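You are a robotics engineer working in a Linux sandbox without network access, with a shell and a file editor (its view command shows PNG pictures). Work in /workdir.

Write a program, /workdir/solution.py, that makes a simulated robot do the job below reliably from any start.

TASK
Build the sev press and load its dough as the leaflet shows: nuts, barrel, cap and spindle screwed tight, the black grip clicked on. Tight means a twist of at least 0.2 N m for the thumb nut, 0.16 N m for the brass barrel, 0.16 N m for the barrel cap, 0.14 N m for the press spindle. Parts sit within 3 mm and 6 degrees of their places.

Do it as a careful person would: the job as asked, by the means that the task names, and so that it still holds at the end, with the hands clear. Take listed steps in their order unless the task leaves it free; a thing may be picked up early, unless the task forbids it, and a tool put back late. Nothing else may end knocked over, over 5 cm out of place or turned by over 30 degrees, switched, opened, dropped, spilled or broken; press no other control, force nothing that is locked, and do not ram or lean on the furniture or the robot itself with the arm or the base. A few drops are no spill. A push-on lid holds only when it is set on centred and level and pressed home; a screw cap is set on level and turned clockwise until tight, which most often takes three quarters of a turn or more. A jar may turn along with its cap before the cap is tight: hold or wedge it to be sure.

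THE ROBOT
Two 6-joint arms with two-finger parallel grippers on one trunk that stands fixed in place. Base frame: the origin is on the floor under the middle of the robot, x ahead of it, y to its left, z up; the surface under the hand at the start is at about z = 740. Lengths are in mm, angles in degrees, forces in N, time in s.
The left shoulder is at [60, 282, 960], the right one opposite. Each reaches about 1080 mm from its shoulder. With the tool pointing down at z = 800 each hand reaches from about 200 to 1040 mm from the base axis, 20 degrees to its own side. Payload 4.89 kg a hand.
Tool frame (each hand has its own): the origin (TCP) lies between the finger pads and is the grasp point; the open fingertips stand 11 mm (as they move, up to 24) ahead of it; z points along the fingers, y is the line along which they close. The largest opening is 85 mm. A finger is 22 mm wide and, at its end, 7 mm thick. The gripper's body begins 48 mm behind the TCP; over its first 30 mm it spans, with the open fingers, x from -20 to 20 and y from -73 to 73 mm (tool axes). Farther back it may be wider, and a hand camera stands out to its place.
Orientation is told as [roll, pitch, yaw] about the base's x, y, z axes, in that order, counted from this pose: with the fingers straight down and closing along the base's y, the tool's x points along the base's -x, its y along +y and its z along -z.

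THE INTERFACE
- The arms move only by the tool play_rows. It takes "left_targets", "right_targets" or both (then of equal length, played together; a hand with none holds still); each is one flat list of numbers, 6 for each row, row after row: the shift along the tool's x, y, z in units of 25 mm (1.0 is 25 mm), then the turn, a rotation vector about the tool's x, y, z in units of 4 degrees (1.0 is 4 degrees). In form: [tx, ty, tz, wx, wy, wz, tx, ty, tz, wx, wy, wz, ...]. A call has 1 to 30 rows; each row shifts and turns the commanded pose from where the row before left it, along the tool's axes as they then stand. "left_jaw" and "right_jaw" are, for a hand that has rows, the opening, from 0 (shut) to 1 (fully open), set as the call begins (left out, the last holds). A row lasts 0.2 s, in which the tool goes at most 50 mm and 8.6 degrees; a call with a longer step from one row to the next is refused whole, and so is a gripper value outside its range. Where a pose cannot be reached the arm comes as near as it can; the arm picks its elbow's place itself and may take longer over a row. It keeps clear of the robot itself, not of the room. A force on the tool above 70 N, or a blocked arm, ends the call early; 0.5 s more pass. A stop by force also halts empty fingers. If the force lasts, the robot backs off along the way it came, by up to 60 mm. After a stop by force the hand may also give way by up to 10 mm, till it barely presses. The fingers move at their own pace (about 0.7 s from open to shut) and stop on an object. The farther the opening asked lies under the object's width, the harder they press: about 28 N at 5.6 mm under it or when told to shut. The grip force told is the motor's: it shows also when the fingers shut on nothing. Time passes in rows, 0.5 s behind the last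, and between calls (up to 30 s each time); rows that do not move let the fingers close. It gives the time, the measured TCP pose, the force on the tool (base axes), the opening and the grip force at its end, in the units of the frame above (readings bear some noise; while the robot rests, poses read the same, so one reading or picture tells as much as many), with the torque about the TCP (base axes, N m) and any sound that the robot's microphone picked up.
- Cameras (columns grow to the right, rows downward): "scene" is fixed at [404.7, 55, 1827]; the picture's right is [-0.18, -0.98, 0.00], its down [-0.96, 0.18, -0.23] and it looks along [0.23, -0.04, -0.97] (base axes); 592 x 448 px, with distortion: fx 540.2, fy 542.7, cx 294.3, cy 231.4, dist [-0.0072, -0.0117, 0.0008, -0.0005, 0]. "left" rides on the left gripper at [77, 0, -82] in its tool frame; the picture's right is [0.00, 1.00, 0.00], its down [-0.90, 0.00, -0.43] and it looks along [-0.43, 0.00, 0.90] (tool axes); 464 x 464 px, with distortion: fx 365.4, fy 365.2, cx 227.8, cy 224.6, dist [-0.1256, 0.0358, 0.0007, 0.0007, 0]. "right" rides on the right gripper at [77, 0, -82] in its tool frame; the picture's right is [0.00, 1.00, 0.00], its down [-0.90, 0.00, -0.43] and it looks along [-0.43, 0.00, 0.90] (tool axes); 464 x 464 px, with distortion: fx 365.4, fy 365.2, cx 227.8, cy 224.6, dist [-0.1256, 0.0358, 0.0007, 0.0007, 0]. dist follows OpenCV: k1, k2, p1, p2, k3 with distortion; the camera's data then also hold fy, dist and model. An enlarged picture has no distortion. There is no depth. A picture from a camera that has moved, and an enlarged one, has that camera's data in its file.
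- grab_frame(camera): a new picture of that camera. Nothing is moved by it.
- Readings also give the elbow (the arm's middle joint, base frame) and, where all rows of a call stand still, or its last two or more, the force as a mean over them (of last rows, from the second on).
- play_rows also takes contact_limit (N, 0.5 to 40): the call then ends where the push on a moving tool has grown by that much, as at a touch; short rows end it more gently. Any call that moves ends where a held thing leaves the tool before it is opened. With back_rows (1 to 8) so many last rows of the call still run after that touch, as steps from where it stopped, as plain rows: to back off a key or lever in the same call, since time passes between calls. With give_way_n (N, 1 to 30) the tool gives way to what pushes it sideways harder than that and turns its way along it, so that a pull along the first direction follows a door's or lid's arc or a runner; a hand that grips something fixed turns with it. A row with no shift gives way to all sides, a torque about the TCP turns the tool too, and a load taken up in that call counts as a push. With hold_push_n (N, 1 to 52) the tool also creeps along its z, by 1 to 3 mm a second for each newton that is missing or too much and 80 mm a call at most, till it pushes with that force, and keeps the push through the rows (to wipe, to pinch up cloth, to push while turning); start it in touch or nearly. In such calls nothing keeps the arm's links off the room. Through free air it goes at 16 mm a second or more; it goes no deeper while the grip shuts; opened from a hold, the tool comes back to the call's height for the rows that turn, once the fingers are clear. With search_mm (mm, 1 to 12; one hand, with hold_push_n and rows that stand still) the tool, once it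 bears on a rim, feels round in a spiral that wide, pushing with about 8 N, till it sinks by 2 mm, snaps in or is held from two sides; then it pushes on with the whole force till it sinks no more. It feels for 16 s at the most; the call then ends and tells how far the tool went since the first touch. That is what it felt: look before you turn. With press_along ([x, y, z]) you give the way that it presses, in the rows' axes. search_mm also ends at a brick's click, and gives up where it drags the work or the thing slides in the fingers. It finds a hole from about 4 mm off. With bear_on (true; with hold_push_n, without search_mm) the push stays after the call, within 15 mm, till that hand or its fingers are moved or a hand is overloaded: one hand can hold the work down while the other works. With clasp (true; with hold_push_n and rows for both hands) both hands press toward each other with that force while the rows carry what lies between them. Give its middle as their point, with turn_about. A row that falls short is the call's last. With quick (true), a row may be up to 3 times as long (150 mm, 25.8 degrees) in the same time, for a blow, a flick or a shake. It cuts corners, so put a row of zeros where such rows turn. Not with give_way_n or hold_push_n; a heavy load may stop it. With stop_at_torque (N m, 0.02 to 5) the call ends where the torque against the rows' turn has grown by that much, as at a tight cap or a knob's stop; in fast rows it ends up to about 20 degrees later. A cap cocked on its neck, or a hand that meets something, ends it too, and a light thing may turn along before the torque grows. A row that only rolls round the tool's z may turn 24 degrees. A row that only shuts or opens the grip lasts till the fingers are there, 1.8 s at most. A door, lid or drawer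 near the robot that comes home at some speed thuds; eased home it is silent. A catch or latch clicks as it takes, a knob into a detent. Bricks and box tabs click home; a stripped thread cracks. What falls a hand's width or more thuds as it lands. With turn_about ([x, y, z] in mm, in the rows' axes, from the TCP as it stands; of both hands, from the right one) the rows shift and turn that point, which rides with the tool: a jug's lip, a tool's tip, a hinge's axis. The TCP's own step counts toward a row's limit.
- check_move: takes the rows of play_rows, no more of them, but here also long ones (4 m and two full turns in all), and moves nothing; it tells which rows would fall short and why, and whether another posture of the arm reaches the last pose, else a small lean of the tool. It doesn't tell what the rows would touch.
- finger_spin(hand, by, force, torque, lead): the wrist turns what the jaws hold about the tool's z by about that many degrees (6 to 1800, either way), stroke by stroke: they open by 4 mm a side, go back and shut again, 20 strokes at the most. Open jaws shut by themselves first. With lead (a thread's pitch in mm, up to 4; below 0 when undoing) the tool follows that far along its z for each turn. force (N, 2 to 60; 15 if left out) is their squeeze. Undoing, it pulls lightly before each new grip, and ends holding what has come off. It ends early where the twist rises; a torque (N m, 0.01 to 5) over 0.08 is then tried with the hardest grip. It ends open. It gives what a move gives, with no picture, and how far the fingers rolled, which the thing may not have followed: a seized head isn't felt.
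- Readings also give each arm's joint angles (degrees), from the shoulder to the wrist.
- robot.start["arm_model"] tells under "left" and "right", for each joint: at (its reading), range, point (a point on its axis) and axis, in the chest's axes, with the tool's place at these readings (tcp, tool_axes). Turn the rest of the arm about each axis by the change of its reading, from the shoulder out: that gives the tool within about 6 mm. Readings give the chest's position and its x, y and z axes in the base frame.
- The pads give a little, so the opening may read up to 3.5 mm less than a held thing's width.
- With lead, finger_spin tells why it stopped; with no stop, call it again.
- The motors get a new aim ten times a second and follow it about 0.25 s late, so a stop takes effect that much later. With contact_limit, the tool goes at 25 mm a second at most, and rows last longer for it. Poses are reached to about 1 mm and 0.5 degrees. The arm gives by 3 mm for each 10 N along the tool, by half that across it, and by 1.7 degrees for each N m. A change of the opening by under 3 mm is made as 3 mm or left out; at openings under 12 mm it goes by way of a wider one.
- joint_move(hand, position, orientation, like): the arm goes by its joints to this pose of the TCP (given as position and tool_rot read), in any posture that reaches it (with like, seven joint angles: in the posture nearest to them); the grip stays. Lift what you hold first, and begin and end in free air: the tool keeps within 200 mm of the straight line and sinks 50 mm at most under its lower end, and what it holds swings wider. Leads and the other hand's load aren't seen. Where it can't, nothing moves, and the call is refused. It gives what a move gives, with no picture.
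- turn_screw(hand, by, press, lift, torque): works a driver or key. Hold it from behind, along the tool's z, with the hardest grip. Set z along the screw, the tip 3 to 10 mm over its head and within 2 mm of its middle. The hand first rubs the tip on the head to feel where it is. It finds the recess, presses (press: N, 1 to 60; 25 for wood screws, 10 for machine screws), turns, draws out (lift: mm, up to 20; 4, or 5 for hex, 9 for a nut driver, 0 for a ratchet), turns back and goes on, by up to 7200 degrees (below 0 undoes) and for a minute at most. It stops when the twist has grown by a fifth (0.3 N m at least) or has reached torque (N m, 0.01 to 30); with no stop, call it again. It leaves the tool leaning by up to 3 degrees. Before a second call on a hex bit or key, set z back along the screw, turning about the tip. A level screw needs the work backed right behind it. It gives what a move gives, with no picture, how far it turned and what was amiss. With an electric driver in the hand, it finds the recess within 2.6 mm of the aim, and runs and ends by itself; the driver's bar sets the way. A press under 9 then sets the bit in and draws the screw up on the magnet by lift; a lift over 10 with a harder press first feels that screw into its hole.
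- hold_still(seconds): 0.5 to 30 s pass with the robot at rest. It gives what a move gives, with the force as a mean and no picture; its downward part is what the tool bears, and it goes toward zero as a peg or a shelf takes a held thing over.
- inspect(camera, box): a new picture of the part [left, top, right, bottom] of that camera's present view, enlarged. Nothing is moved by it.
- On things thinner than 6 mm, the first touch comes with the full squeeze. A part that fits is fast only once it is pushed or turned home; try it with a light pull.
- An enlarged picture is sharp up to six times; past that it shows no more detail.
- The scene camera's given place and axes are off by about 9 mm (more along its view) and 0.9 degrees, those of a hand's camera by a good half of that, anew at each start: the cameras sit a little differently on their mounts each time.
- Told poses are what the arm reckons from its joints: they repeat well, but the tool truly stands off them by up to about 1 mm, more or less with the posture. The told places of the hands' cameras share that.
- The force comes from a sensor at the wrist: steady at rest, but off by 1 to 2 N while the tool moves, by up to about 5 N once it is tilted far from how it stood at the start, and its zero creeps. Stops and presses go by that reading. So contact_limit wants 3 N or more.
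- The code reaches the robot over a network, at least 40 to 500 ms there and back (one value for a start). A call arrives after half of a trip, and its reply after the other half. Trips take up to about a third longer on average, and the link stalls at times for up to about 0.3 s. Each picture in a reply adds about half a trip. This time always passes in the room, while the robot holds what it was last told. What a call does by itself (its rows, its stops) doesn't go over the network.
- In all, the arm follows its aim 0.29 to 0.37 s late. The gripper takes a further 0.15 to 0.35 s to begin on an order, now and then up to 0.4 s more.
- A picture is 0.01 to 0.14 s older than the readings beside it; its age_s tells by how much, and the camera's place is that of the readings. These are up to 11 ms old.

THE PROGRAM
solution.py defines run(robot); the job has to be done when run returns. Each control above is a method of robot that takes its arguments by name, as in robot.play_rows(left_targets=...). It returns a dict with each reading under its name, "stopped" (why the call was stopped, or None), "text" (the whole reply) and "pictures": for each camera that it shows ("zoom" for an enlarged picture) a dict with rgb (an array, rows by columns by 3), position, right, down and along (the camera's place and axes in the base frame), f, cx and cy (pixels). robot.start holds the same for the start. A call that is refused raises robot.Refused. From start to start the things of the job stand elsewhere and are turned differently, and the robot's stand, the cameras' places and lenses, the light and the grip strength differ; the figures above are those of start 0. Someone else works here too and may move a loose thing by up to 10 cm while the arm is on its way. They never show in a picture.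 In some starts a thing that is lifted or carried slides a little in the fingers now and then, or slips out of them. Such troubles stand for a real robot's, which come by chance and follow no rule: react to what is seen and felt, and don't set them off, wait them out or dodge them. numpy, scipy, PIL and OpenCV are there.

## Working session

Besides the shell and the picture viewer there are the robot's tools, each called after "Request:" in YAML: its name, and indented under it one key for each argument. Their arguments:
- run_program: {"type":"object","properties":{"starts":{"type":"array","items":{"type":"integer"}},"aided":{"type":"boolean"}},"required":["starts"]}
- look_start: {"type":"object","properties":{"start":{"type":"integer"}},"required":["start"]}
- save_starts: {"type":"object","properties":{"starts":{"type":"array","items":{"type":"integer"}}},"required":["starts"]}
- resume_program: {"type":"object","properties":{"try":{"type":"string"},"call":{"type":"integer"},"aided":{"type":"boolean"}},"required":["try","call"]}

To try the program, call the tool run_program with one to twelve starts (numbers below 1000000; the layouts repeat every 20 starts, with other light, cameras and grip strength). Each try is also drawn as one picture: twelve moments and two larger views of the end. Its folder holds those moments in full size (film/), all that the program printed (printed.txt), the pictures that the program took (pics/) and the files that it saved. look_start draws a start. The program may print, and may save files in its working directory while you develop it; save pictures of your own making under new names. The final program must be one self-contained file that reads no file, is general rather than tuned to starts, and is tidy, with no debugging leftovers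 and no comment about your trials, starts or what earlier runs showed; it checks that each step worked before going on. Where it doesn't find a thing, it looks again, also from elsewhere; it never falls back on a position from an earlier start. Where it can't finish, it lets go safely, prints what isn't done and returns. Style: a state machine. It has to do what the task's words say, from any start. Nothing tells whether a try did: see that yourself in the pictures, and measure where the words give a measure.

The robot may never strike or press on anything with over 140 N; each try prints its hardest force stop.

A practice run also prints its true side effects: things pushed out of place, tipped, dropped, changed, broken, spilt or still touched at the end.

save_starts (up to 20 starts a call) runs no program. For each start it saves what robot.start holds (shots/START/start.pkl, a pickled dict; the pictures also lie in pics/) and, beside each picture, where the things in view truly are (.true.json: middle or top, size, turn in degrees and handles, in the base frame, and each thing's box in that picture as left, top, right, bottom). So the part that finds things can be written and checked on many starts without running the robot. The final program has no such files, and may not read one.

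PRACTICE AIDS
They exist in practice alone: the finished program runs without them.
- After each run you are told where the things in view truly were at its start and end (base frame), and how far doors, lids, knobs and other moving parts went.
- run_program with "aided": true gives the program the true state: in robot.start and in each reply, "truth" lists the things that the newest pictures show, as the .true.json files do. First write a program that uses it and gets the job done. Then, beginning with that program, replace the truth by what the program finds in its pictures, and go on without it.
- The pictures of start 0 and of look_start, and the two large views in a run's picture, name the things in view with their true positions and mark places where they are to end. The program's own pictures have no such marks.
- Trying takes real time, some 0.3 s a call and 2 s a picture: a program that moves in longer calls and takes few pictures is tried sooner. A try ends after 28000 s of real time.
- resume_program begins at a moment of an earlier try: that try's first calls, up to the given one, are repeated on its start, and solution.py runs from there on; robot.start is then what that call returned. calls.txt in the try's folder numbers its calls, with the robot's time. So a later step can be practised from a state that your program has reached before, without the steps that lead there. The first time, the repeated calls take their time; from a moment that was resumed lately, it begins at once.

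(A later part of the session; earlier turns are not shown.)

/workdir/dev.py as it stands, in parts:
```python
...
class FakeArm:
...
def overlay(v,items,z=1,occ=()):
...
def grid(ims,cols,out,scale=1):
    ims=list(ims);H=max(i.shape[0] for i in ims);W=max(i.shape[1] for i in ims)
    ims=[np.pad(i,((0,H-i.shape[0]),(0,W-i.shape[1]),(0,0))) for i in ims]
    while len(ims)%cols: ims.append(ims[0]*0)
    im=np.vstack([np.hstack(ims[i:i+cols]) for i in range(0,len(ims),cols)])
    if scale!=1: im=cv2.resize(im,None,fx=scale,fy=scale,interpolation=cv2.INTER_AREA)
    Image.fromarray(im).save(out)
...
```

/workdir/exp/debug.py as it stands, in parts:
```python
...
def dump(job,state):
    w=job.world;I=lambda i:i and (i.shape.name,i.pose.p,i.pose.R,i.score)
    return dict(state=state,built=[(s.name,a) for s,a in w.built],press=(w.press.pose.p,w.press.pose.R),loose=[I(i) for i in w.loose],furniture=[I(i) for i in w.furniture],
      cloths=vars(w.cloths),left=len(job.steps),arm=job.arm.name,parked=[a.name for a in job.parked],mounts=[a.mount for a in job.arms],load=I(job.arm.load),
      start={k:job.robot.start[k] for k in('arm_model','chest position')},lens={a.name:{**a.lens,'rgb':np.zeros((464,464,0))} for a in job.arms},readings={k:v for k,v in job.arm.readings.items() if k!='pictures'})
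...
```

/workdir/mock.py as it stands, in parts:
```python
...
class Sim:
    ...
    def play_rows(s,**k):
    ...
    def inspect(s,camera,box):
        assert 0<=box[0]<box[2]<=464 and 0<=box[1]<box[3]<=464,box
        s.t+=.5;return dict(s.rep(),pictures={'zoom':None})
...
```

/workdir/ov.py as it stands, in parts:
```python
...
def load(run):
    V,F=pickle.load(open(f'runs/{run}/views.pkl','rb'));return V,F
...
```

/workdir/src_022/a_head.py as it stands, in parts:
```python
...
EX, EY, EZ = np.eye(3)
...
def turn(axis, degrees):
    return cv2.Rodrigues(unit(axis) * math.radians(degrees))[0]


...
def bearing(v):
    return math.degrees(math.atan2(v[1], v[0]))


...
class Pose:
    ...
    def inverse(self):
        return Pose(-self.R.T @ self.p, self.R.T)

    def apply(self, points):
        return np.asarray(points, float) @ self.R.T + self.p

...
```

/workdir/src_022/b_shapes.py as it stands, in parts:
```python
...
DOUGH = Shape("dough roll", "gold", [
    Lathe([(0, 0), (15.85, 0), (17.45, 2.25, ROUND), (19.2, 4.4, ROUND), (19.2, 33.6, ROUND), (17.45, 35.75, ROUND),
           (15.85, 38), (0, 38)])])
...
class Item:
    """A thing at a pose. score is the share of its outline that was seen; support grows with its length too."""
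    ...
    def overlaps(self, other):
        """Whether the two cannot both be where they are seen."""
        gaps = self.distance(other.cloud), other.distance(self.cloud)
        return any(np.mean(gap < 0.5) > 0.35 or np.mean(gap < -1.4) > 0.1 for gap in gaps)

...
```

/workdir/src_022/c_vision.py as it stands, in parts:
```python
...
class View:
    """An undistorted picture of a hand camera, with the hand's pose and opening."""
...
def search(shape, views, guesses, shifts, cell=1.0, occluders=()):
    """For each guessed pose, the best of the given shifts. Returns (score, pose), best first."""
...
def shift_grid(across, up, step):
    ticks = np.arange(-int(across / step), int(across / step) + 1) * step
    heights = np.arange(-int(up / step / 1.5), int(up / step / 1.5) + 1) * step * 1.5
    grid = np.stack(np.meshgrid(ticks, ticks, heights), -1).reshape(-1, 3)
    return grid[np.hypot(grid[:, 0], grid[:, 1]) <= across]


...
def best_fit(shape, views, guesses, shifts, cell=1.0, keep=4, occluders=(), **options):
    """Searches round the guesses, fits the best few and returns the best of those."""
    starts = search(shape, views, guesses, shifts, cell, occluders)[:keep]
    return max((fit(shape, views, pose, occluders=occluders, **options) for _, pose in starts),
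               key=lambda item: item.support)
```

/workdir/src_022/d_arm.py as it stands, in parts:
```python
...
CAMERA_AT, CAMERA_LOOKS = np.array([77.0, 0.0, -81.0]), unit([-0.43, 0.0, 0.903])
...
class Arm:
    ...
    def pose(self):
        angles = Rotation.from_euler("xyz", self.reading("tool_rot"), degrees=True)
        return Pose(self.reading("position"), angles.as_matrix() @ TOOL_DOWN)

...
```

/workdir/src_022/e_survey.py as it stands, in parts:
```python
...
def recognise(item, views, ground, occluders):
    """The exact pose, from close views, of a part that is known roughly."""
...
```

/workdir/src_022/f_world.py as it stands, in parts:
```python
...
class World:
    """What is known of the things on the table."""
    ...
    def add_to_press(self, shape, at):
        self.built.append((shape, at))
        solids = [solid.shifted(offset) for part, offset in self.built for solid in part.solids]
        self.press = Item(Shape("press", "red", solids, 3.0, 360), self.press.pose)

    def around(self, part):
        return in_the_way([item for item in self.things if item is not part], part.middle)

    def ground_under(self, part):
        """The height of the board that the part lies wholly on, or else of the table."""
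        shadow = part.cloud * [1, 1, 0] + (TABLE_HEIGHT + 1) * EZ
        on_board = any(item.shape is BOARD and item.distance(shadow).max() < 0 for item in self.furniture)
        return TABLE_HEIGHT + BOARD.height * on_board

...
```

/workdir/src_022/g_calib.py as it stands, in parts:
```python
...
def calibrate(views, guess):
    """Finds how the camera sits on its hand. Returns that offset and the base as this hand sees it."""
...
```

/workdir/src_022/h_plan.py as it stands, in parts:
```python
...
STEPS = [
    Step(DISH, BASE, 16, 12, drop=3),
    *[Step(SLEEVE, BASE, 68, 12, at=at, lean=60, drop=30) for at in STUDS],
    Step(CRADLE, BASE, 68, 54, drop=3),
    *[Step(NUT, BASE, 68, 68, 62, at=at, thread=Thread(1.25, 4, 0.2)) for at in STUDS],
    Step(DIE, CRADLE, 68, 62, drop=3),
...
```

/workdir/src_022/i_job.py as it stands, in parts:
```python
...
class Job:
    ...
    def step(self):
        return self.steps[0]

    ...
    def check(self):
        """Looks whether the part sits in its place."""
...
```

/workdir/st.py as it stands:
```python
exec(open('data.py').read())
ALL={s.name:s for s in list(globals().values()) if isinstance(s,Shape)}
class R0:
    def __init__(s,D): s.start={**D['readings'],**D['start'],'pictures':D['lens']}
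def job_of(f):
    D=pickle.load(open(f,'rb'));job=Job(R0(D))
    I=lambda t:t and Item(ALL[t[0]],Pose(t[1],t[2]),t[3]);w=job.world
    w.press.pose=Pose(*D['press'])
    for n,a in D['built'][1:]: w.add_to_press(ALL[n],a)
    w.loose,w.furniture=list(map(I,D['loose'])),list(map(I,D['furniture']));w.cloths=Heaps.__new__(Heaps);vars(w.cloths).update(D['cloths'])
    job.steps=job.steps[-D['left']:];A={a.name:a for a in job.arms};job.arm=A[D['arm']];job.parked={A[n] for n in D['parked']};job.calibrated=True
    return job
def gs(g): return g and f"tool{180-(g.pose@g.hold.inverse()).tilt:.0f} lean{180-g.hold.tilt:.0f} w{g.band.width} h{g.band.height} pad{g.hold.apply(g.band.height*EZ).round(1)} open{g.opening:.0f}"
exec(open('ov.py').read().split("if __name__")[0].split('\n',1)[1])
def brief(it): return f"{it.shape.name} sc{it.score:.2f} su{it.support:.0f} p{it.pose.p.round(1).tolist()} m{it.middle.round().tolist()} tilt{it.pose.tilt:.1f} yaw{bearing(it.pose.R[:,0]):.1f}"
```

```bash
cd /workdir && python - <<'E'
from PIL import Image
ims=[Image.open(f'runs/022_start101/pics/{n}_zoom.png').convert('RGB').resize((400,400)) for n in (477,480,484,487,495,498)]
W=Image.new('RGB',(1200,800))
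for k,i in enumerate(ims): W.paste(i,(k%3*400,k//3*400))
W.save('v/a.png')
E
grep -h -A4 "^# check dough" runs/0{17,18,19,21}_*/log.txt | grep "check.best_fit" | cut -c1-150; cat dev.py
```

```text
  > check.best_fit v[371] dough roll sc0.75 su76 p[615.2, 104.1, 807.0] tilt1.9 yaw23.9 TRUE [617.0, 104.0, 824.0] tilt0 z[805.0, 843.0]
  > check.best_fit v[376] dough roll sc0.58 su36 p[702.2, 129.7, 804.9] tilt2.4 yaw89.5 TRUE [700.0, 130.0, 824.0] tilt0 z[805.0, 843.0]
  > check.best_fit v[459] dough roll sc0.77 su78 p[658.3, 94.3, 806.5] tilt1.9 yaw38.3 TRUE [659.0, 94.0, 824.0] tilt0 z[805.0, 843.0]
  > check.best_fit v[423] dough roll sc0.71 su72 p[751.4, 146.0, 807.0] tilt1.3 yaw31.3 TRUE [750.0, 146.0, 824.0] tilt0 z[805.0, 843.0]
  > check.best_fit v[376] dough roll sc0.54 su33 p[688.9, 154.7, 804.7] tilt1.9 yaw116.0 TRUE [690.0, 154.0, 824.0] tilt0 z[805.0, 843.0]
  > check.best_fit v[373] dough roll sc0.73 su72 p[640.1, 84.4, 807.3] tilt0.8 yaw16.3 TRUE [639.0, 85.0, 824.0] tilt0 z[805.0, 843.0]
  > check.best_fit v[378] dough roll sc0.73 su73 p[633.1, 90.1, 805.5] tilt1.7 yaw22.5 TRUE [633.0, 92.0, 824.0] tilt0 z[805.0, 843.0]
  > check.best_fit v[404] dough roll sc0.77 su77 p[664.8, 20.9, 806.8] tilt0.8 yaw18.4 TRUE [665.0, 21.0, 824.0] tilt0 z[805.0, 843.0]
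  > check.best_fit v[503] dough roll sc0.77 su64 p[716.2, 80.9, 806.3] tilt1.3 yaw26.5 TRUE [716.0, 81.0, 824.0] tilt0 z[805.0, 843.0]
  > check.best_fit v[387] dough roll sc0.76 su78 p[748.6, 96.6, 805.5] tilt1.4 yaw33.8 TRUE [748.0, 96.0, 824.0] tilt180 z[805.0, 843.0]
  > check.best_fit v[369] dough roll sc0.75 su77 p[673.2, 3.1, 806.1] tilt1.5 yaw26.1 TRUE [674.0, 3.0, 824.0] tilt0 z[805.0, 843.0]
  > check.best_fit v[379] dough roll sc0.75 su62 p[617.5, 3.5, 806.4] tilt2.2 yaw25.4 TRUE [619.0, 3.0, 824.0] tilt0 z[805.0, 843.0]
  > check.best_fit v[726] dough roll sc0.72 su58 p[702.1, 30.1, 807.0] tilt2.5 yaw44.5 TRUE [701.0, 30.0, 824.0] tilt0 z[805.0, 843.0]
  > check.best_fit v[473] dough roll sc0.76 su63 p[668.5, 21.2, 806.0] tilt2.0 yaw18.5 TRUE [669.0, 21.0, 824.0] tilt0 z[805.0, 843.0]
  > check.best_fit v[417] dough roll sc0.76 su77 p[637.1, 152.5, 806.0] tilt0.8 yaw33.2
  > check.best_fit v[370] dough roll sc0.70 su69 p[703.9, 95.1, 805.5] tilt2.2 yaw20.4
  > check.best_fit v[472] dough roll sc0.39 su22 p[741.8, 141.4, 816.6] tilt1.4 yaw100.6
  > check.best_fit v[376] dough roll sc0.76 su63 p[667.2, 21.4, 806.3] tilt1.9 yaw17.9
  > check.best_fit v[384] dough roll sc0.72 su72 p[751.2, 99.1, 807.8] tilt0.7 yaw33.4
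  > check.best_fit v[412] dough roll sc0.78 su80 p[707.8, 82.1, 807.4] tilt1.0 yaw44.1
  > check.best_fit v[441] dough roll sc0.65 su58 p[706.2, 115.8, 807.3] tilt0.4 yaw29.1
  > check.best_fit v[420] dough roll sc0.68 su66 p[702.2, 31.7, 805.9] tilt2.0 yaw44.8
  > check.best_fit v[457] dough roll sc0.72 su58 p[736.7, -39.2, 806.2] tilt1.6 yaw39.6
  > check.best_fit v[465] dough roll sc0.75 su63 p[744.1, 36.3, 807.1] tilt1.5 yaw8.4
import os,pickle,glob,json,time
for f in sorted(glob.glob('/workdir/src/[a-i]_*.py')): exec(compile(open(f).read(),f,'exec'))
from PIL import Image
class FakeArm:
    def __init__(s,d,mount=None,opening=85): s.name=d['h'];s.pose=Pose(d['p'],d['R']);s.opening=opening;s.mount=np.zeros(6) if mount is None else mount
def overlay(v,items,z=1,occ=()):
    im=cv2.resize((np.sqrt(v.rgb/255.)*255).astype(np.uint8),None,fx=z,fy=z,interpolation=cv2.INTER_CUBIC)
    for it in items:
        P,uv,n=v.outline(it.shape,it.pose,occ)
        if not len(P): continue
        off,st=v.nearest_edges(uv,n,1.5)
        for u,o,s in zip(uv,off,st):
            cv2.circle(im,tuple(np.round(((u+.5)*z-.5)*16).astype(int)),14,(0,255,0) if abs(o)<1.3 and s>.4 else (255,0,255),-1,cv2.LINE_AA,4)
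    return im
def grid(ims,cols,out,scale=1):
    ims=list(ims);H=max(i.shape[0] for i in ims);W=max(i.shape[1] for i in ims)
    ims=[np.pad(i,((0,H-i.shape[0]),(0,W-i.shape[1]),(0,0))) for i in ims]
    while len(ims)%cols: ims.append(ims[0]*0)
    im=np.vstack([np.hstack(ims[i:i+cols]) for i in range(0,len(ims),cols)])
    if scale!=1: im=cv2.resize(im,None,fx=scale,fy=scale,interpolation=cv2.INTER_AREA)
    Image.fromarray(im).save(out)
NAMES={'press base':BASE,'catch dish':DISH,'leg sleeve':SLEEVE,'three-armed cradle':CRADLE,'steel die':DIE,'dough roll':DOUGH,'white piston':PISTON,'thumb nut':NUT,'brass barrel':BARREL,'barrel cap':CAP,'press spindle':SPINDLE,'black hand grip':GRIP}
def truth(s):
    T={}
    for c in ['scene','left','right']:
        for t in json.load(open(f'/workdir/shots/{s%20}/pics/000_{c}.true.json'))['things']: T[(t['name'],tuple(t['centre']))]=t
    return list(T.values())
class FakeRobot:
    def __init__(s,n=0): s.start=pickle.load(open(f'/workdir/shots/{n}/start.pkl','rb'))
```

View /workdir/v/a.png

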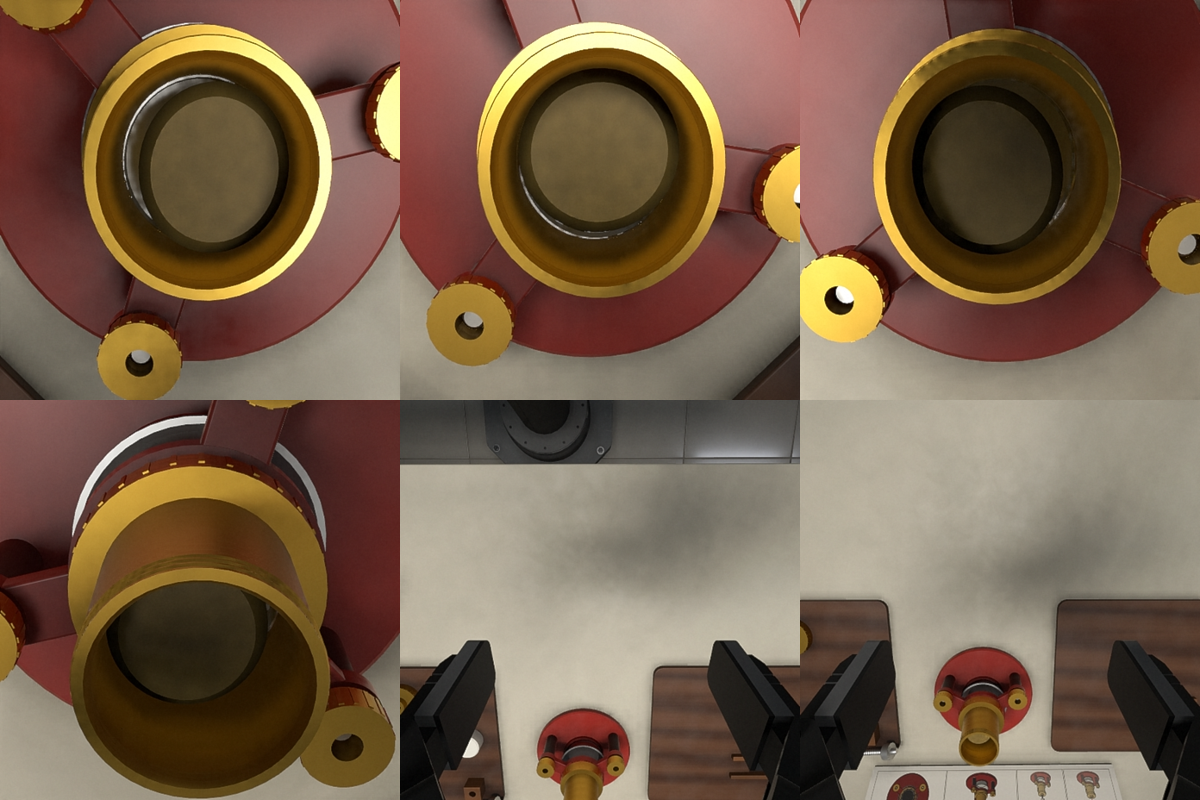

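```bash
cd /workdir && cat > fin.py <<'E'
# views of a run of the clean build, from its saved pictures
exec(open('st.py').read())
def pics(run):
    calls=[l.split() for l in open(f'runs/{run}/calls.txt')]
    ins=[int(c[0]) for c in calls if len(c)>3 and c[3]=='inspect']
    fs=sorted(glob.glob(f'runs/{run}/pics/*_zoom.png'),key=lambda f:int(f.split('/')[-1].split('_')[0]))
    return dict(zip(ins,fs))
def fview(run,n,mount=None,w=85,h='right'):
    f=pics(run)[n];j=json.load(open(f[:-3]+'json'));j['rgb']=np.array(Image.open(f).convert('RGB'))
    cam=Pose(j['position'],Rotation.from_matrix(np.c_[j['right'],j['down'],j['along']]).as_matrix())
    tool=cam@Pose(CAMERA_AT,np.c_[EY,np.cross(CAMERA_LOOKS,EY),CAMERA_LOOKS]).inverse()
    v=View(j,FakeArm(dict(h=h,p=tool.p,R=tool.R),mount,w));v.n=n;return v
def world_upto(pose,count):
    w=World();w.press.pose=pose
    for st in STEPS[:count]: w.add_to_press(st.shape,st.at+st.home*EZ)
    return w
E
python - <<'E'
exec(open('fin.py').read())
run='022_start101';P=pics(run);ns=[n for n in P if 22<n<50];print(ns)
g=Pose([753,146,740],turn(EZ,32))
m,b=calibrate([fview(run,n) for n in ns[1:6]],g) if ns[0]<25 else calibrate([fview(run,n) for n in ns[:5]],g);print(m.round(3),brief(b))
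w=world_upto(Pose(b.pose.p,turn(EZ,bearing(b.pose.R[:,0]))),10);step=STEPS[10];ims=[]
for n in (430,433,436):
    v=fview(run,n,m);pv=fview(run,n+1,m)
    pr=best_fit(w.press.shape,[pv],[w.press.pose],shift_grid(6,0,.7),.8,2,[],leeway=(5,5,.3,.05,.05,3));print(brief(pr));w.press.pose=Pose(pr.pose.p,turn(EZ,bearing(pr.pose.R[:,0])))
    home=Pose(w.press.pose.apply(step.home*EZ),w.press.pose.R)
    for lee,sh in((.3,2),(1.5,3.5)):
        gs_=[home@Pose(up*EZ) for up in np.arange(0,step.entry-step.home+4,2)]
        s=best_fit(DOUGH,[v],gs_,shift_grid(sh,0,.5),.6,occluders=w.fitted,prior=home,leeway=(lee,lee,30,1,1,30))
        print('  ',lee,brief(s),(s.pose.p-home.p).round(1));ims.append(overlay(v,[s],1,w.fitted))
grid(ims[::2]+ims[1::2],3,'v/a.png',.7)
pickle.dump(m,open('v/m101.pkl','wb'))
E
```

```text
[23, 24, 26, 28, 30, 32, 35, 37, 39, 41, 43, 45, 47, 49]
[-1.326e+00  2.298e+00 -7.050e+00  8.000e-03 -1.100e-02  4.000e-03] press base sc0.83 su724 p[752.7, 146.1, 739.6] m[753.0, 146.0, 774.0] tilt0.1 yaw31.5
press sc0.33 su11 p[756.6, 143.9, 739.7] m[757.0, 144.0, 804.0] tilt0.0 yaw31.2
   0.3 dough roll sc0.41 su20 p[756.9, 143.8, 859.1] m[758.0, 144.0, 878.0] tilt1.8 yaw31.3 [ 0.3 -0.1 54.4]
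   1.5 dough roll sc0.37 su13 p[758.5, 142.3, 831.0] m[759.0, 142.0, 850.0] tilt0.9 yaw31.3 [ 1.8 -1.5 26.3]
press sc0.22 su-48 p[752.1, 141.0, 739.7] m[752.0, 141.0, 804.0] tilt0.0 yaw31.3
   0.3 dough roll sc0.40 su18 p[751.9, 140.7, 854.0] m[751.0, 140.0, 873.0] tilt2.3 yaw31.3 [-0.3 -0.3 49.3]
   1.5 dough roll sc0.41 su21 p[749.0, 140.8, 862.5] m[749.0, 141.0, 882.0] tilt0.7 yaw31.3 [-3.1 -0.2 57.8]
press sc0.22 su-73 p[749.2, 145.4, 739.6] m[749.0, 145.0, 804.0] tilt0.0 yaw31.1
   0.3 dough roll sc0.37 su12 p[749.2, 145.7, 845.1] m[749.0, 146.0, 864.0] tilt2.2 yaw31.1 [-0.   0.4 40.5]
   1.5 dough roll sc0.32 su9 p[747.5, 147.1, 805.5] m[747.0, 147.0, 825.0] tilt0.5 yaw31.1 [-1.6  1.8  0.9]
```

```bash
cd /workdir && cat > t35.py <<'E'
exec(open('fin.py').read())
run='022_start101'
g=Pose([753,146,740],turn(EZ,32))
m,b=calibrate([fview(run,n) for n in (37,39,41,43,45)],g);print(m.round(3),brief(b))
w=world_upto(Pose(b.pose.p,turn(EZ,bearing(b.pose.R[:,0]))),10);step=STEPS[10];ims=[]
for n in (430,433,436):
    v=fview(run,n,m);pv=fview(run,n+1,m)
    pr=best_fit(w.press.shape,[pv],[w.press.pose],shift_grid(6,0,.7),.8,2,[],leeway=(5,5,.3,.05,.05,3));print(brief(pr));w.press.pose=Pose(pr.pose.p,turn(EZ,bearing(pr.pose.R[:,0])))
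    home=Pose(w.press.pose.apply(step.home*EZ),w.press.pose.R)
    for lee,sh in((.3,2),(1.5,3.5)):
        gs_=[home@Pose(up*EZ) for up in np.arange(0,step.entry-step.home+4,2)]
        s=best_fit(DOUGH,[v],gs_,shift_grid(sh,0,.5),.6,occluders=w.fitted,prior=home,leeway=(lee,lee,30,1,1,30))
        print('  ',lee,brief(s),(s.pose.p-home.p).round(1));ims.append(overlay(v,[s],1,w.fitted))
grid(ims[::2]+ims[1::2],3,'v/a.png',.8)
pickle.dump(m,open('v/m101.pkl','wb'))
v2=[fview(run,n,m) for n in (439,441)];part=Item(DOUGH,home);w.loose=[part]
s=recognise(part,v2,w.ground_under(part),w.around(part));print(brief(s),[s.overlaps(i) for i in w.fitted])
E
python t35.py
```

```text
[-1.965e+00  4.819e+00  3.131e+00  4.000e-03 -1.000e-03 -3.000e-03] press base sc0.87 su631 p[752.7, 146.5, 739.8] m[753.0, 146.0, 774.0] tilt0.0 yaw31.7
press sc0.65 su218 p[752.9, 145.9, 740.0] m[753.0, 146.0, 804.0] tilt0.0 yaw32.0
   0.3 dough roll sc0.48 su28 p[753.1, 145.9, 827.0] m[754.0, 146.0, 846.0] tilt1.9 yaw32.1 [ 0.3 -0.  22. ]
   1.5 dough roll sc0.47 su31 p[754.6, 146.4, 822.3] m[755.0, 146.0, 841.0] tilt0.5 yaw32.0 [ 1.7  0.5 17.4]
press sc0.68 su224 p[752.7, 145.5, 739.8] m[753.0, 146.0, 804.0] tilt0.1 yaw32.3
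   0.3 dough roll sc0.51 su34 p[752.5, 145.4, 808.3] m[752.0, 145.0, 827.0] tilt2.1 yaw32.3 [-0.2 -0.1  3.5]
   1.5 dough roll sc0.51 su36 p[751.1, 144.2, 804.3] m[751.0, 144.0, 823.0] tilt0.4 yaw32.3 [-1.6 -1.3 -0.4]
press sc0.68 su226 p[752.4, 145.8, 739.7] m[753.0, 146.0, 804.0] tilt0.1 yaw32.0
   0.3 dough roll sc0.48 su32 p[752.3, 145.8, 810.1] m[752.0, 146.0, 829.0] tilt1.4 yaw32.1 [-0.1  0.   5.4]
   1.5 dough roll sc0.48 su32 p[751.8, 149.6, 870.0] m[752.0, 149.0, 889.0] tilt0.7 yaw32.0 [-0.6  3.8 65.4]
dough roll sc0.63 su60 p[751.9, 146.3, 805.6] m[752.0, 146.0, 825.0] tilt2.3 yaw32.0 [False, False, False, False, False, False, False, False, False, False, False]
```

View /workdir/v/a.png

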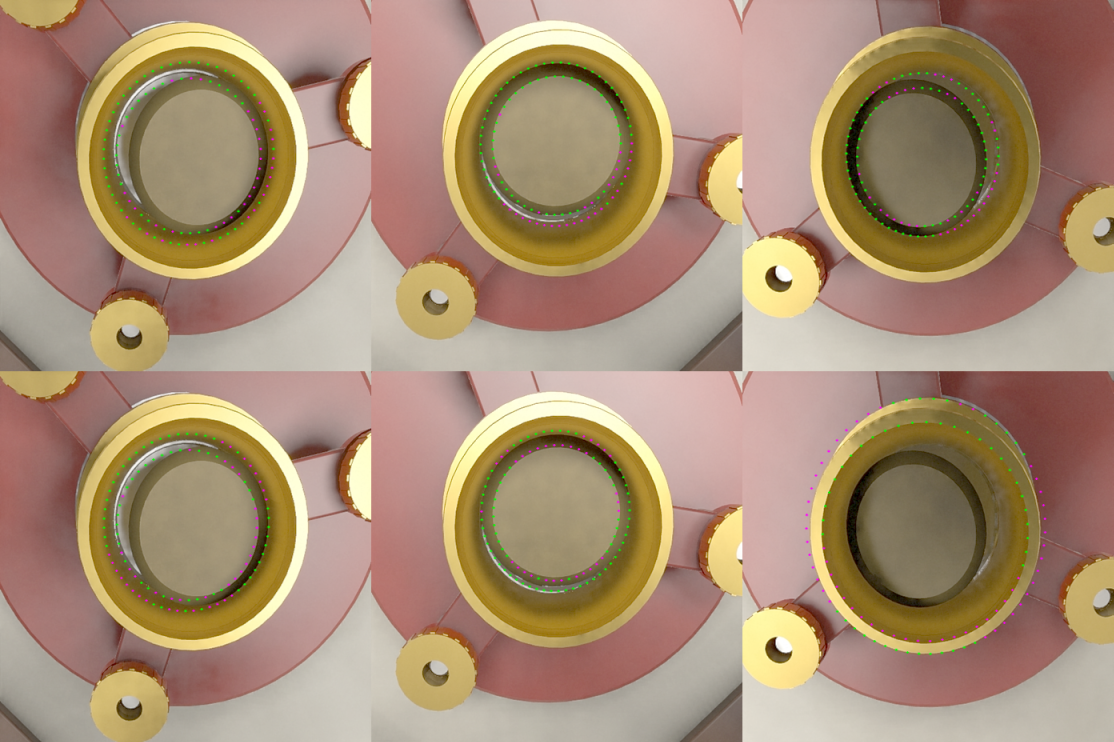

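```bash
cd /workdir && cat > t36.py <<'E'
exec(open('fin.py').read())
import re
ims=[];L=[]
for d in sorted(glob.glob('runs/0*/log.txt')):
    run=d.split('/')[1];t=open(d).read()
    if int(run[:3])<17: continue
    m=re.search(r'# check dough roll.*?check.best_fit v\[(\d+)\] dough roll sc([\d.]+)',t,re.S)
    if not m: continue
    n=int(m.group(1));grips=re.findall(r'jaw=34.5 .*? w([\d.]+) g([\d.]+)',t)
    try: im=np.array(Image.open(pics(run)[n]).convert('RGB').resize((400,400)).crop((90,50,320,280)))
    except Exception as e: print(run,e);continue
    im=(np.sqrt(im/255.)*255).astype(np.uint8)
    ims.append(tag(im,f'{run[:3]}_{run[9:]} {m.group(2)} n{len(grips)}'));L.append((run,n,m.group(2),grips))
for l in L: print(l)
grid(ims,6,'v/a.png')
E
python t36.py
```

```text
('017_start32', 371, '0.75', [('34.4', '3.0')])
('017_start36', 376, '0.58', [('44.4', '0.7'), ('35.2', '1.7')])
('017_start38', 459, '0.77', [('35.3', '1.7')])
('018_start21', 423, '0.71', [('35.2', '1.7'), ('35.2', '2.4')])
('018_start23', 376, '0.54', [('34.6', '0.7')])
('018_start24', 373, '0.73', [('35.2', '2.6')])
('018_start27', 378, '0.73', [('35.3', '2.5')])
('018_start28', 404, '0.77', [('35.2', '2.6')])
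('018_start29', 503, '0.77', [('35.2', '2.3')])
('018_start30', 387, '0.76', [('35.3', '2.2'), ('35.3', '1.9')])
('018_start33', 369, '0.75', [('35.2', '2.3')])
('018_start34', 379, '0.75', [('35.2', '2.7')])
('019_start37', 726, '0.72', [('35.1', '1.6')])
('019_start48', 473, '0.76', [('35.3', '2.5')])
('021_start62', 417, '0.76', [('35.2', '2.0')])
('021_start65', 370, '0.70', [('35.1', '2.0')])
('021_start66', 472, '0.39', [('35.4', '2.3'), ('32.6', '22.9'), ('35.4', '2.6')])
('021_start68', 376, '0.76', [('35.2', '2.1')])
('021_start70', 384, '0.72', [('34.8', '2.6'), ('35.3', '2.4')])
('021_start71', 412, '0.78', [('35.2', '2.5')])
('021_start75', 441, '0.65', [('35.2', '2.1')])
('021_start77', 420, '0.68', [('35.1', '1.9')])
('021_start79', 457, '0.72', [('35.1', '1.8')])
('021_start80', 465, '0.75', [('35.3', '2.4')])
```

View /workdir/v/a.png

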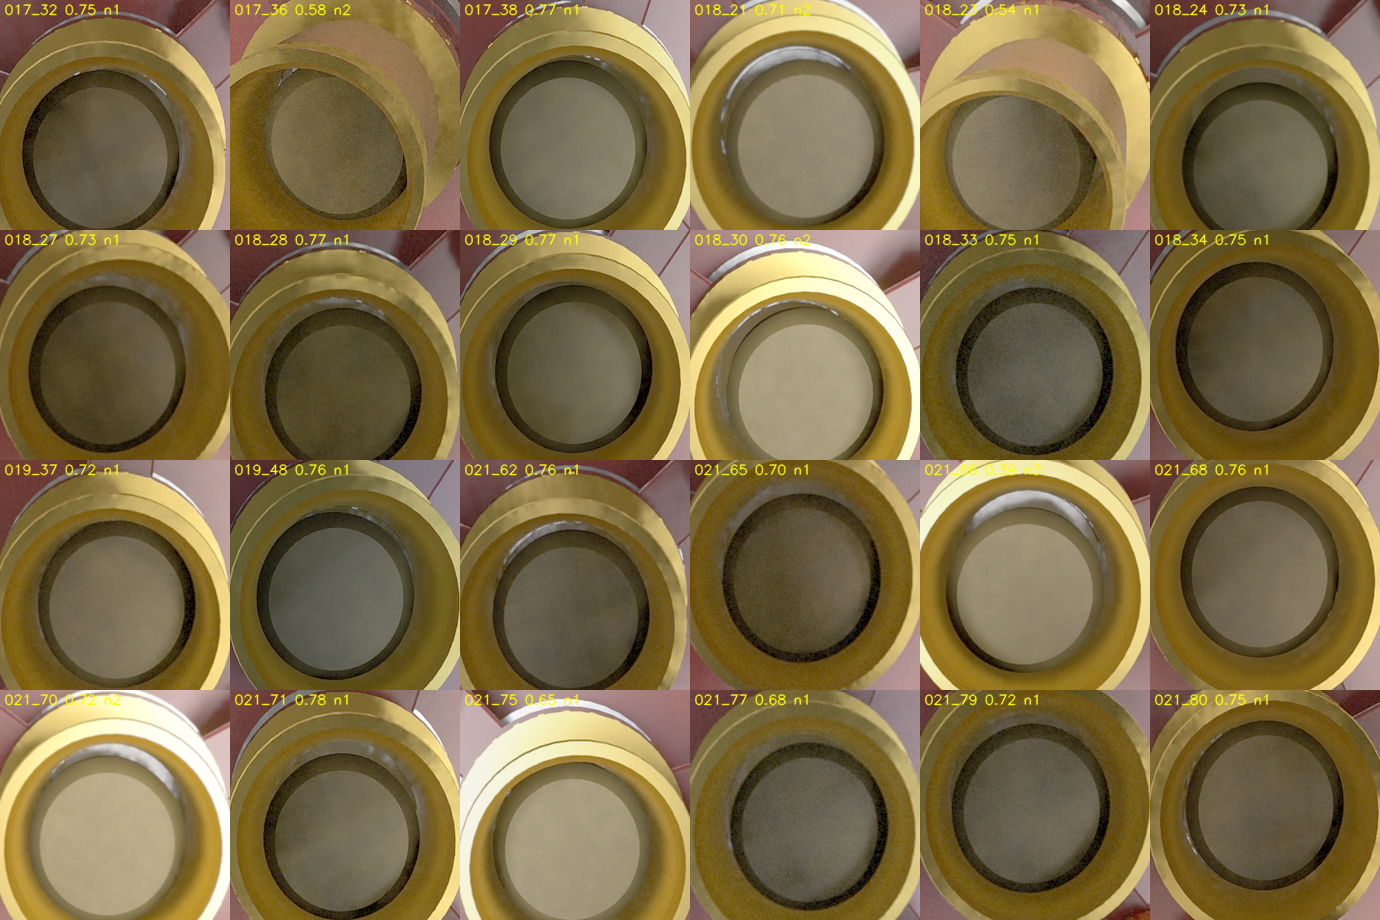

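```bash
cd /workdir && python - <<'E'
exec(open('fin.py').read())
ims=[]
for run,ns in (('022_start101',(387,389,391,398,405,407,409,418)),('021_start66',(416,420,453,457))):
    P=pics(run)
    for n in ns:
        im=np.array(Image.open(P[n]).convert('RGB').resize((340,340)));ims.append(tag(im,f'{run[9:]} {n}'))
grid(ims,4,'v/a.png')
E
sed -n '385,430p' runs/022_start101/calls.txt | tr '\n' ';'; ls exp runs
```

```text
exp:
collect.py
common.py
debug.py
e1.py
e12.py
e2.py
e3.py
e4.py
e5.py
e6.py
fault.py

runs:
002_start1
003_start18
003_start9
004_start9
005_start0
005_start6
006_start0
006_start1
006_start10
006_start11
006_start2
006_start3
006_start4
006_start5
006_start6
006_start7
006_start8
006_start9
007_start4
007_start9
008_start4
009_start4
010_start4
011_start4
012_start0
012_start1
012_start10
012_start6
013_start12
013_start13
013_start14
013_start15
013_start16
013_start18
013_start2
013_start3
014_start0
014_start15
014_start2
014_start6
015_start0
015_start15
016_start0
016_start20
016_start40
016_start60
017_start21
017_start23
017_start30
017_start32
017_start33
017_start34
017_start36
017_start38
018_start21
018_start23
018_start24
018_start25
018_start27
018_start28
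018_start29
018_start30
018_start33
018_start34
019_start31
019_start37
019_start39
019_start42
019_start45
019_start46
019_start48
019_start50
020_start10
020_start2
021_start62
021_start65
021_start66
021_start68
021_start70
021_start71
021_start75
021_start77
021_start79
021_start80
022_start101
022_start103
022_start104
022_start107
022_start109
022_start112
022_start113
022_start114
022_start116
022_start118
```

View /workdir/v/a.png

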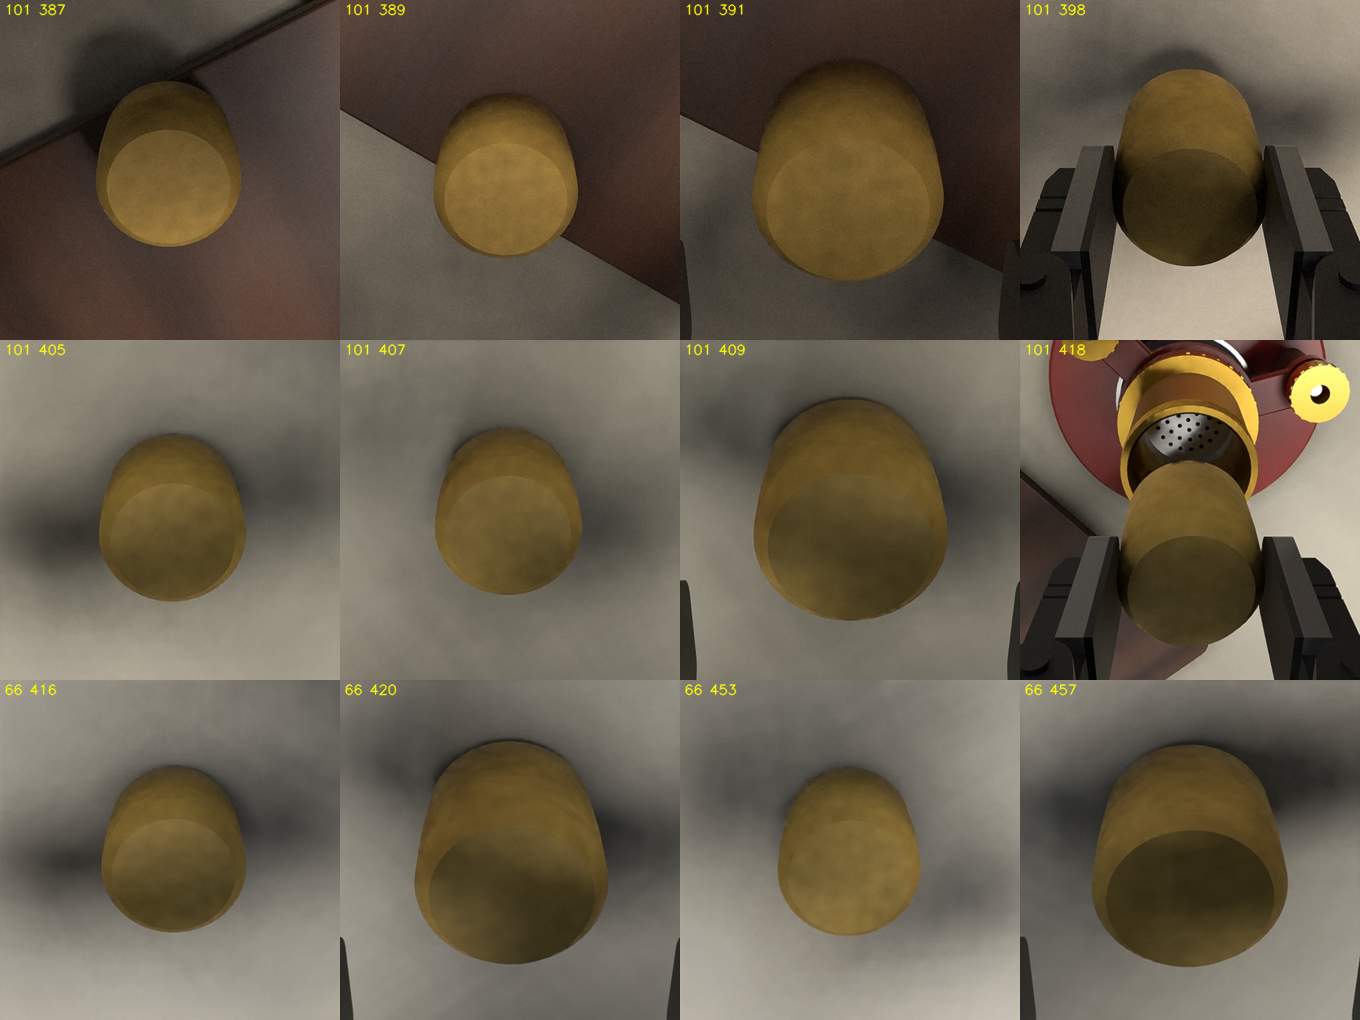

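```bash
cd /workdir && cat > solution.py <<'E'
def run(robot):
    def jaw(w=None,n=1,full=False):
        k={} if w is None else dict(left_jaw=w/85)
        r=robot.play_rows(left_targets=[0]*6*n,**k)
        print(f"{w} t{r['t']} w{r['left_gripper_width']} g{r['left_gripper_force']} F{r['left_ft_force']}",r['stopped'] or '')
        if full: print(r['text'])
        return r
    jaw(41);jaw(34.5,full=True);jaw();jaw();jaw(52)
    robot.inspect(camera='left',box=[120,150,340,370])
    for k in range(8):
        print('--');jaw(41);jaw(34.5);jaw(52)
    robot.inspect(camera='left',box=[120,150,340,370])
E
```

```text
(no output)
```

Request:
resume_program:
  try: "021_start66"
  call: 421

```text
start 66: the program ran to its end; ended at 753 s after 31 calls; force stops 0; side effects: none; picture: runs/023_start66/film.png
truly, at the start (base frame, mm): press base middle [739.0, 143.0, 774.0], turned -18.0 degrees; catch dish middle [815.0, 310.0, 761.0], turned -90.0 degrees; leg sleeve middle [748.0, 562.0, 748.0], turned 1.0 degrees; leg sleeve middle [711.0, 390.0, 770.0], turned -10.0 degrees; leg sleeve middle [702.0, 513.0, 770.0], turned -75.0 degrees; three-armed cradle middle [795.0, 445.0, 764.0], turned -90.0 degrees; steel die middle [635.0, -45.0, 755.0], turned -90.0 degrees; dough roll middle [775.0, -256.0, 768.0], turned 59.0 degrees; white piston middle [725.0, -45.0, 760.0], turned -90.0 degrees; thumb nut middle [625.0, 290.0, 756.0], turned -90.0 degrees; thumb nut middle [625.0, 350.0, 756.0], turned -90.0 degrees; thumb nut middle [627.0, 476.0, 756.0], turned 118.0 degrees; brass barrel middle [809.0, -137.0, 782.0], turned -84.0 degrees; barrel cap middle [640.0, -135.0, 759.0], turned -90.0 degrees; press spindle middle [827.0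, 60.0, 751.0], turned -61.0 degrees; black hand grip middle [547.0, -140.0, 753.0], turned -28.0 degrees
truly, at the end (base frame, mm): press base middle [740.0, 142.0, 774.0], turned -19.0 degrees; catch dish middle [740.0, 142.0, 764.0], turned -77.0 degrees; leg sleeve middle [760.0, 198.0, 773.0], turned 108.0 degrees; leg sleeve middle [682.0, 131.0, 773.0], turned -38.0 degrees; leg sleeve middle [779.0, 97.0, 773.0], turned -103.0 degrees; three-armed cradle middle [751.0, 130.0, 801.0], turned -139.0 degrees; steel die middle [741.0, 142.0, 808.0], turned -74.0 degrees; dough roll middle [560.0, 100.0, 759.0], turned 83.0 degrees; white piston middle [725.0, -45.0, 760.0], turned -90.0 degrees; thumb nut middle [760.0, 198.0, 809.0], turned -107.0 degrees; thumb nut middle [779.0, 96.0, 809.0], turned -112.0 degrees; thumb nut middle [681.0, 130.0, 809.0], turned 72.0 degrees; brass barrel middle [741.0, 141.0, 835.0], turned -66.0 degrees; barrel cap middle [640.0, -135.0, 759.0], turned -90.0 degrees; press spindle middle [827.0, 60.0, 751.0], turned -61.0 degrees; black hand grip middle [547.0, -140.0, 753.0], turned -28.0 degrees
5 t715.5 w32.6 g22.3 F[-0.8, 0.1, 3.9] 
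t: 715.5
left_position: [561.0, 99.9, 788.3]
left_tool_rot: [-0.2, -0.3, 122.2]
left_ft_force: [-0.8, 0.1, 3.9]
left_mean force: [-0.04, -0.17, 1.15]
left_ft_torque: [0.07, 0.06, 0.02]
left_gripper_width: 32.6
left_gripper_force: 22.3
left_joint angles: [19.7, 31.2, 0.0, 107.2, 138.2, 90.4, 141.9]
left_elbow: [265.0, 339.0, 1324.0]
right_position: [448.2, -480.2, 1068.8]
right_tool_rot: [0.1, 0.0, -0.2]
right_ft_force: [1.6, 0.2, 0.3]
right_mean force: [1.67, -0.04, 0.38]
right_ft_torque: [-0.02, 0.23, 0.03]
right_gripper_width: 84.7
right_gripper_force: 0.1
right_joint angles: [-28.8, -16.2, 0.0, 114.6, 98.4, 89.9, -28.6]
right_elbow: [-40.0, -357.2, 1367.9]
left joints allow a turn about the tool's z of: [310.0, -30.0]
chest position: [-0.2, 0.0, 960.0]
chest axes: [[1.0, 0.0, 0.0001], [0.0, 1.0, 0.0], [-0.0001, 0.0, 1.0]]
None t716.3 w34.7 g1.6 F[0.0, 0.1, 0.0] stopped in row 1 (left hand): the held thing left the tool; the commanded pose is now the measured one
None t717.2 w34.7 g1.5 F[0.3, -0.3, 0.0] 
52 t718.4 w51.7 g0.1 F[0.5, -0.1, 0.2] 
--
41 t719.8 w40.8 g0.1 F[0.4, -0.4, 0.4] 
34.5 t721.8 w38.4 g0.1 F[0.8, 0.1, -0.1] 
52 t723.2 w52.4 g0.0 F[0.8, 0.1, 0.1] 
--
41 t724.5 w41.1 g0.1 F[0.4, 0.3, -0.1] 
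34.5 t726.6 w34.7 g0.7 F[0.9, 0.0, 0.5] 
52 t727.8 w51.7 g0.0 F[0.9, 0.4, 0.4] 
--
41 t728.9 w40.8 g0.1 F[1.1, 0.1, 0.5] 
34.5 t731.1 w34.7 g0.5 F[0.4, 0.0, -0.2] stopped in row 1 (left hand): the held thing left the tool; the commanded pose is now the measured one
52 t732.4 w52.0 g0.1 F[0.3, -0.2, 0.3] 
--
41 t733.6 w40.8 g0.1 F[0.2, -0.3, 0.3] 
34.5 t735.6 w35.4 g0.3 F[0.1, 0.3, 0.0] stopped in row 1 (left hand): the held thing left the tool; the commanded pose is now the measured one
52 t736.8 w52.0 g0.1 F[0.1, 0.1, 0.4] 
--
41 t738.1 w40.8 g0.0 F[0.1, 0.1, 0.3] 
34.5 t740.0 w35.4 g0.1 F[0.2, -0.3, 0.3] stopped in row 1 (left hand): the held thing left the tool; the commanded pose is now the measured one
52 t741.3 w52.4 g0.0 F[-0.1, -0.3, 0.6] 
--
41 t742.7 w41.1 g0.1 F[0.1, 0.0, 0.2] 
34.5 t744.0 w34.7 g0.9 F[0.6, -0.2, 1.1] 
52 t745.2 w52.4 g0.2 F[0.1, -0.2, 0.4] 
--
41 t746.5 w41.5 g0.0 F[0.3, -0.3, 0.5] 
34.5 t747.7 w34.7 g1.1 F[0.0, -0.1, 0.7] 
52 t749.0 w51.7 g0.1 F[0.2, 0.0, 0.7] 
--
41 t750.2 w40.8 g0.1 F[0.2, -0.2, 0.5] 
34.5 t752.0 w44.5 g0.1 F[0.5, 0.0, 0.9] stopped in row 1 (left hand): the held thing left the tool; the commanded pose is now the measured one
52 t753.3 w52.0 g0.0 F[0.6, 0.0, 0.9]
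```

```bash
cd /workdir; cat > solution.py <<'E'
def run(robot):
    def jaw(w=None,n=1):
        k={} if w is None else dict(left_jaw=w/85)
        r=robot.play_rows(left_targets=[0]*6*n,**k);dt=r['t']-T[0];T[0]=r['t']
        return f"[{dt:.1f}s w{r['left_gripper_width']} g{r['left_gripper_force']}{' S' if r['stopped'] else ''}]"
    T=[713.]
    for w in (37.5,37,36.5,36,35.5,35,34.5,34):
        out=[]
        for k in range(4):
            jaw(43);out.append(jaw(w)+jaw())
        print(w,*out)
E
```

```text
(no output)
```

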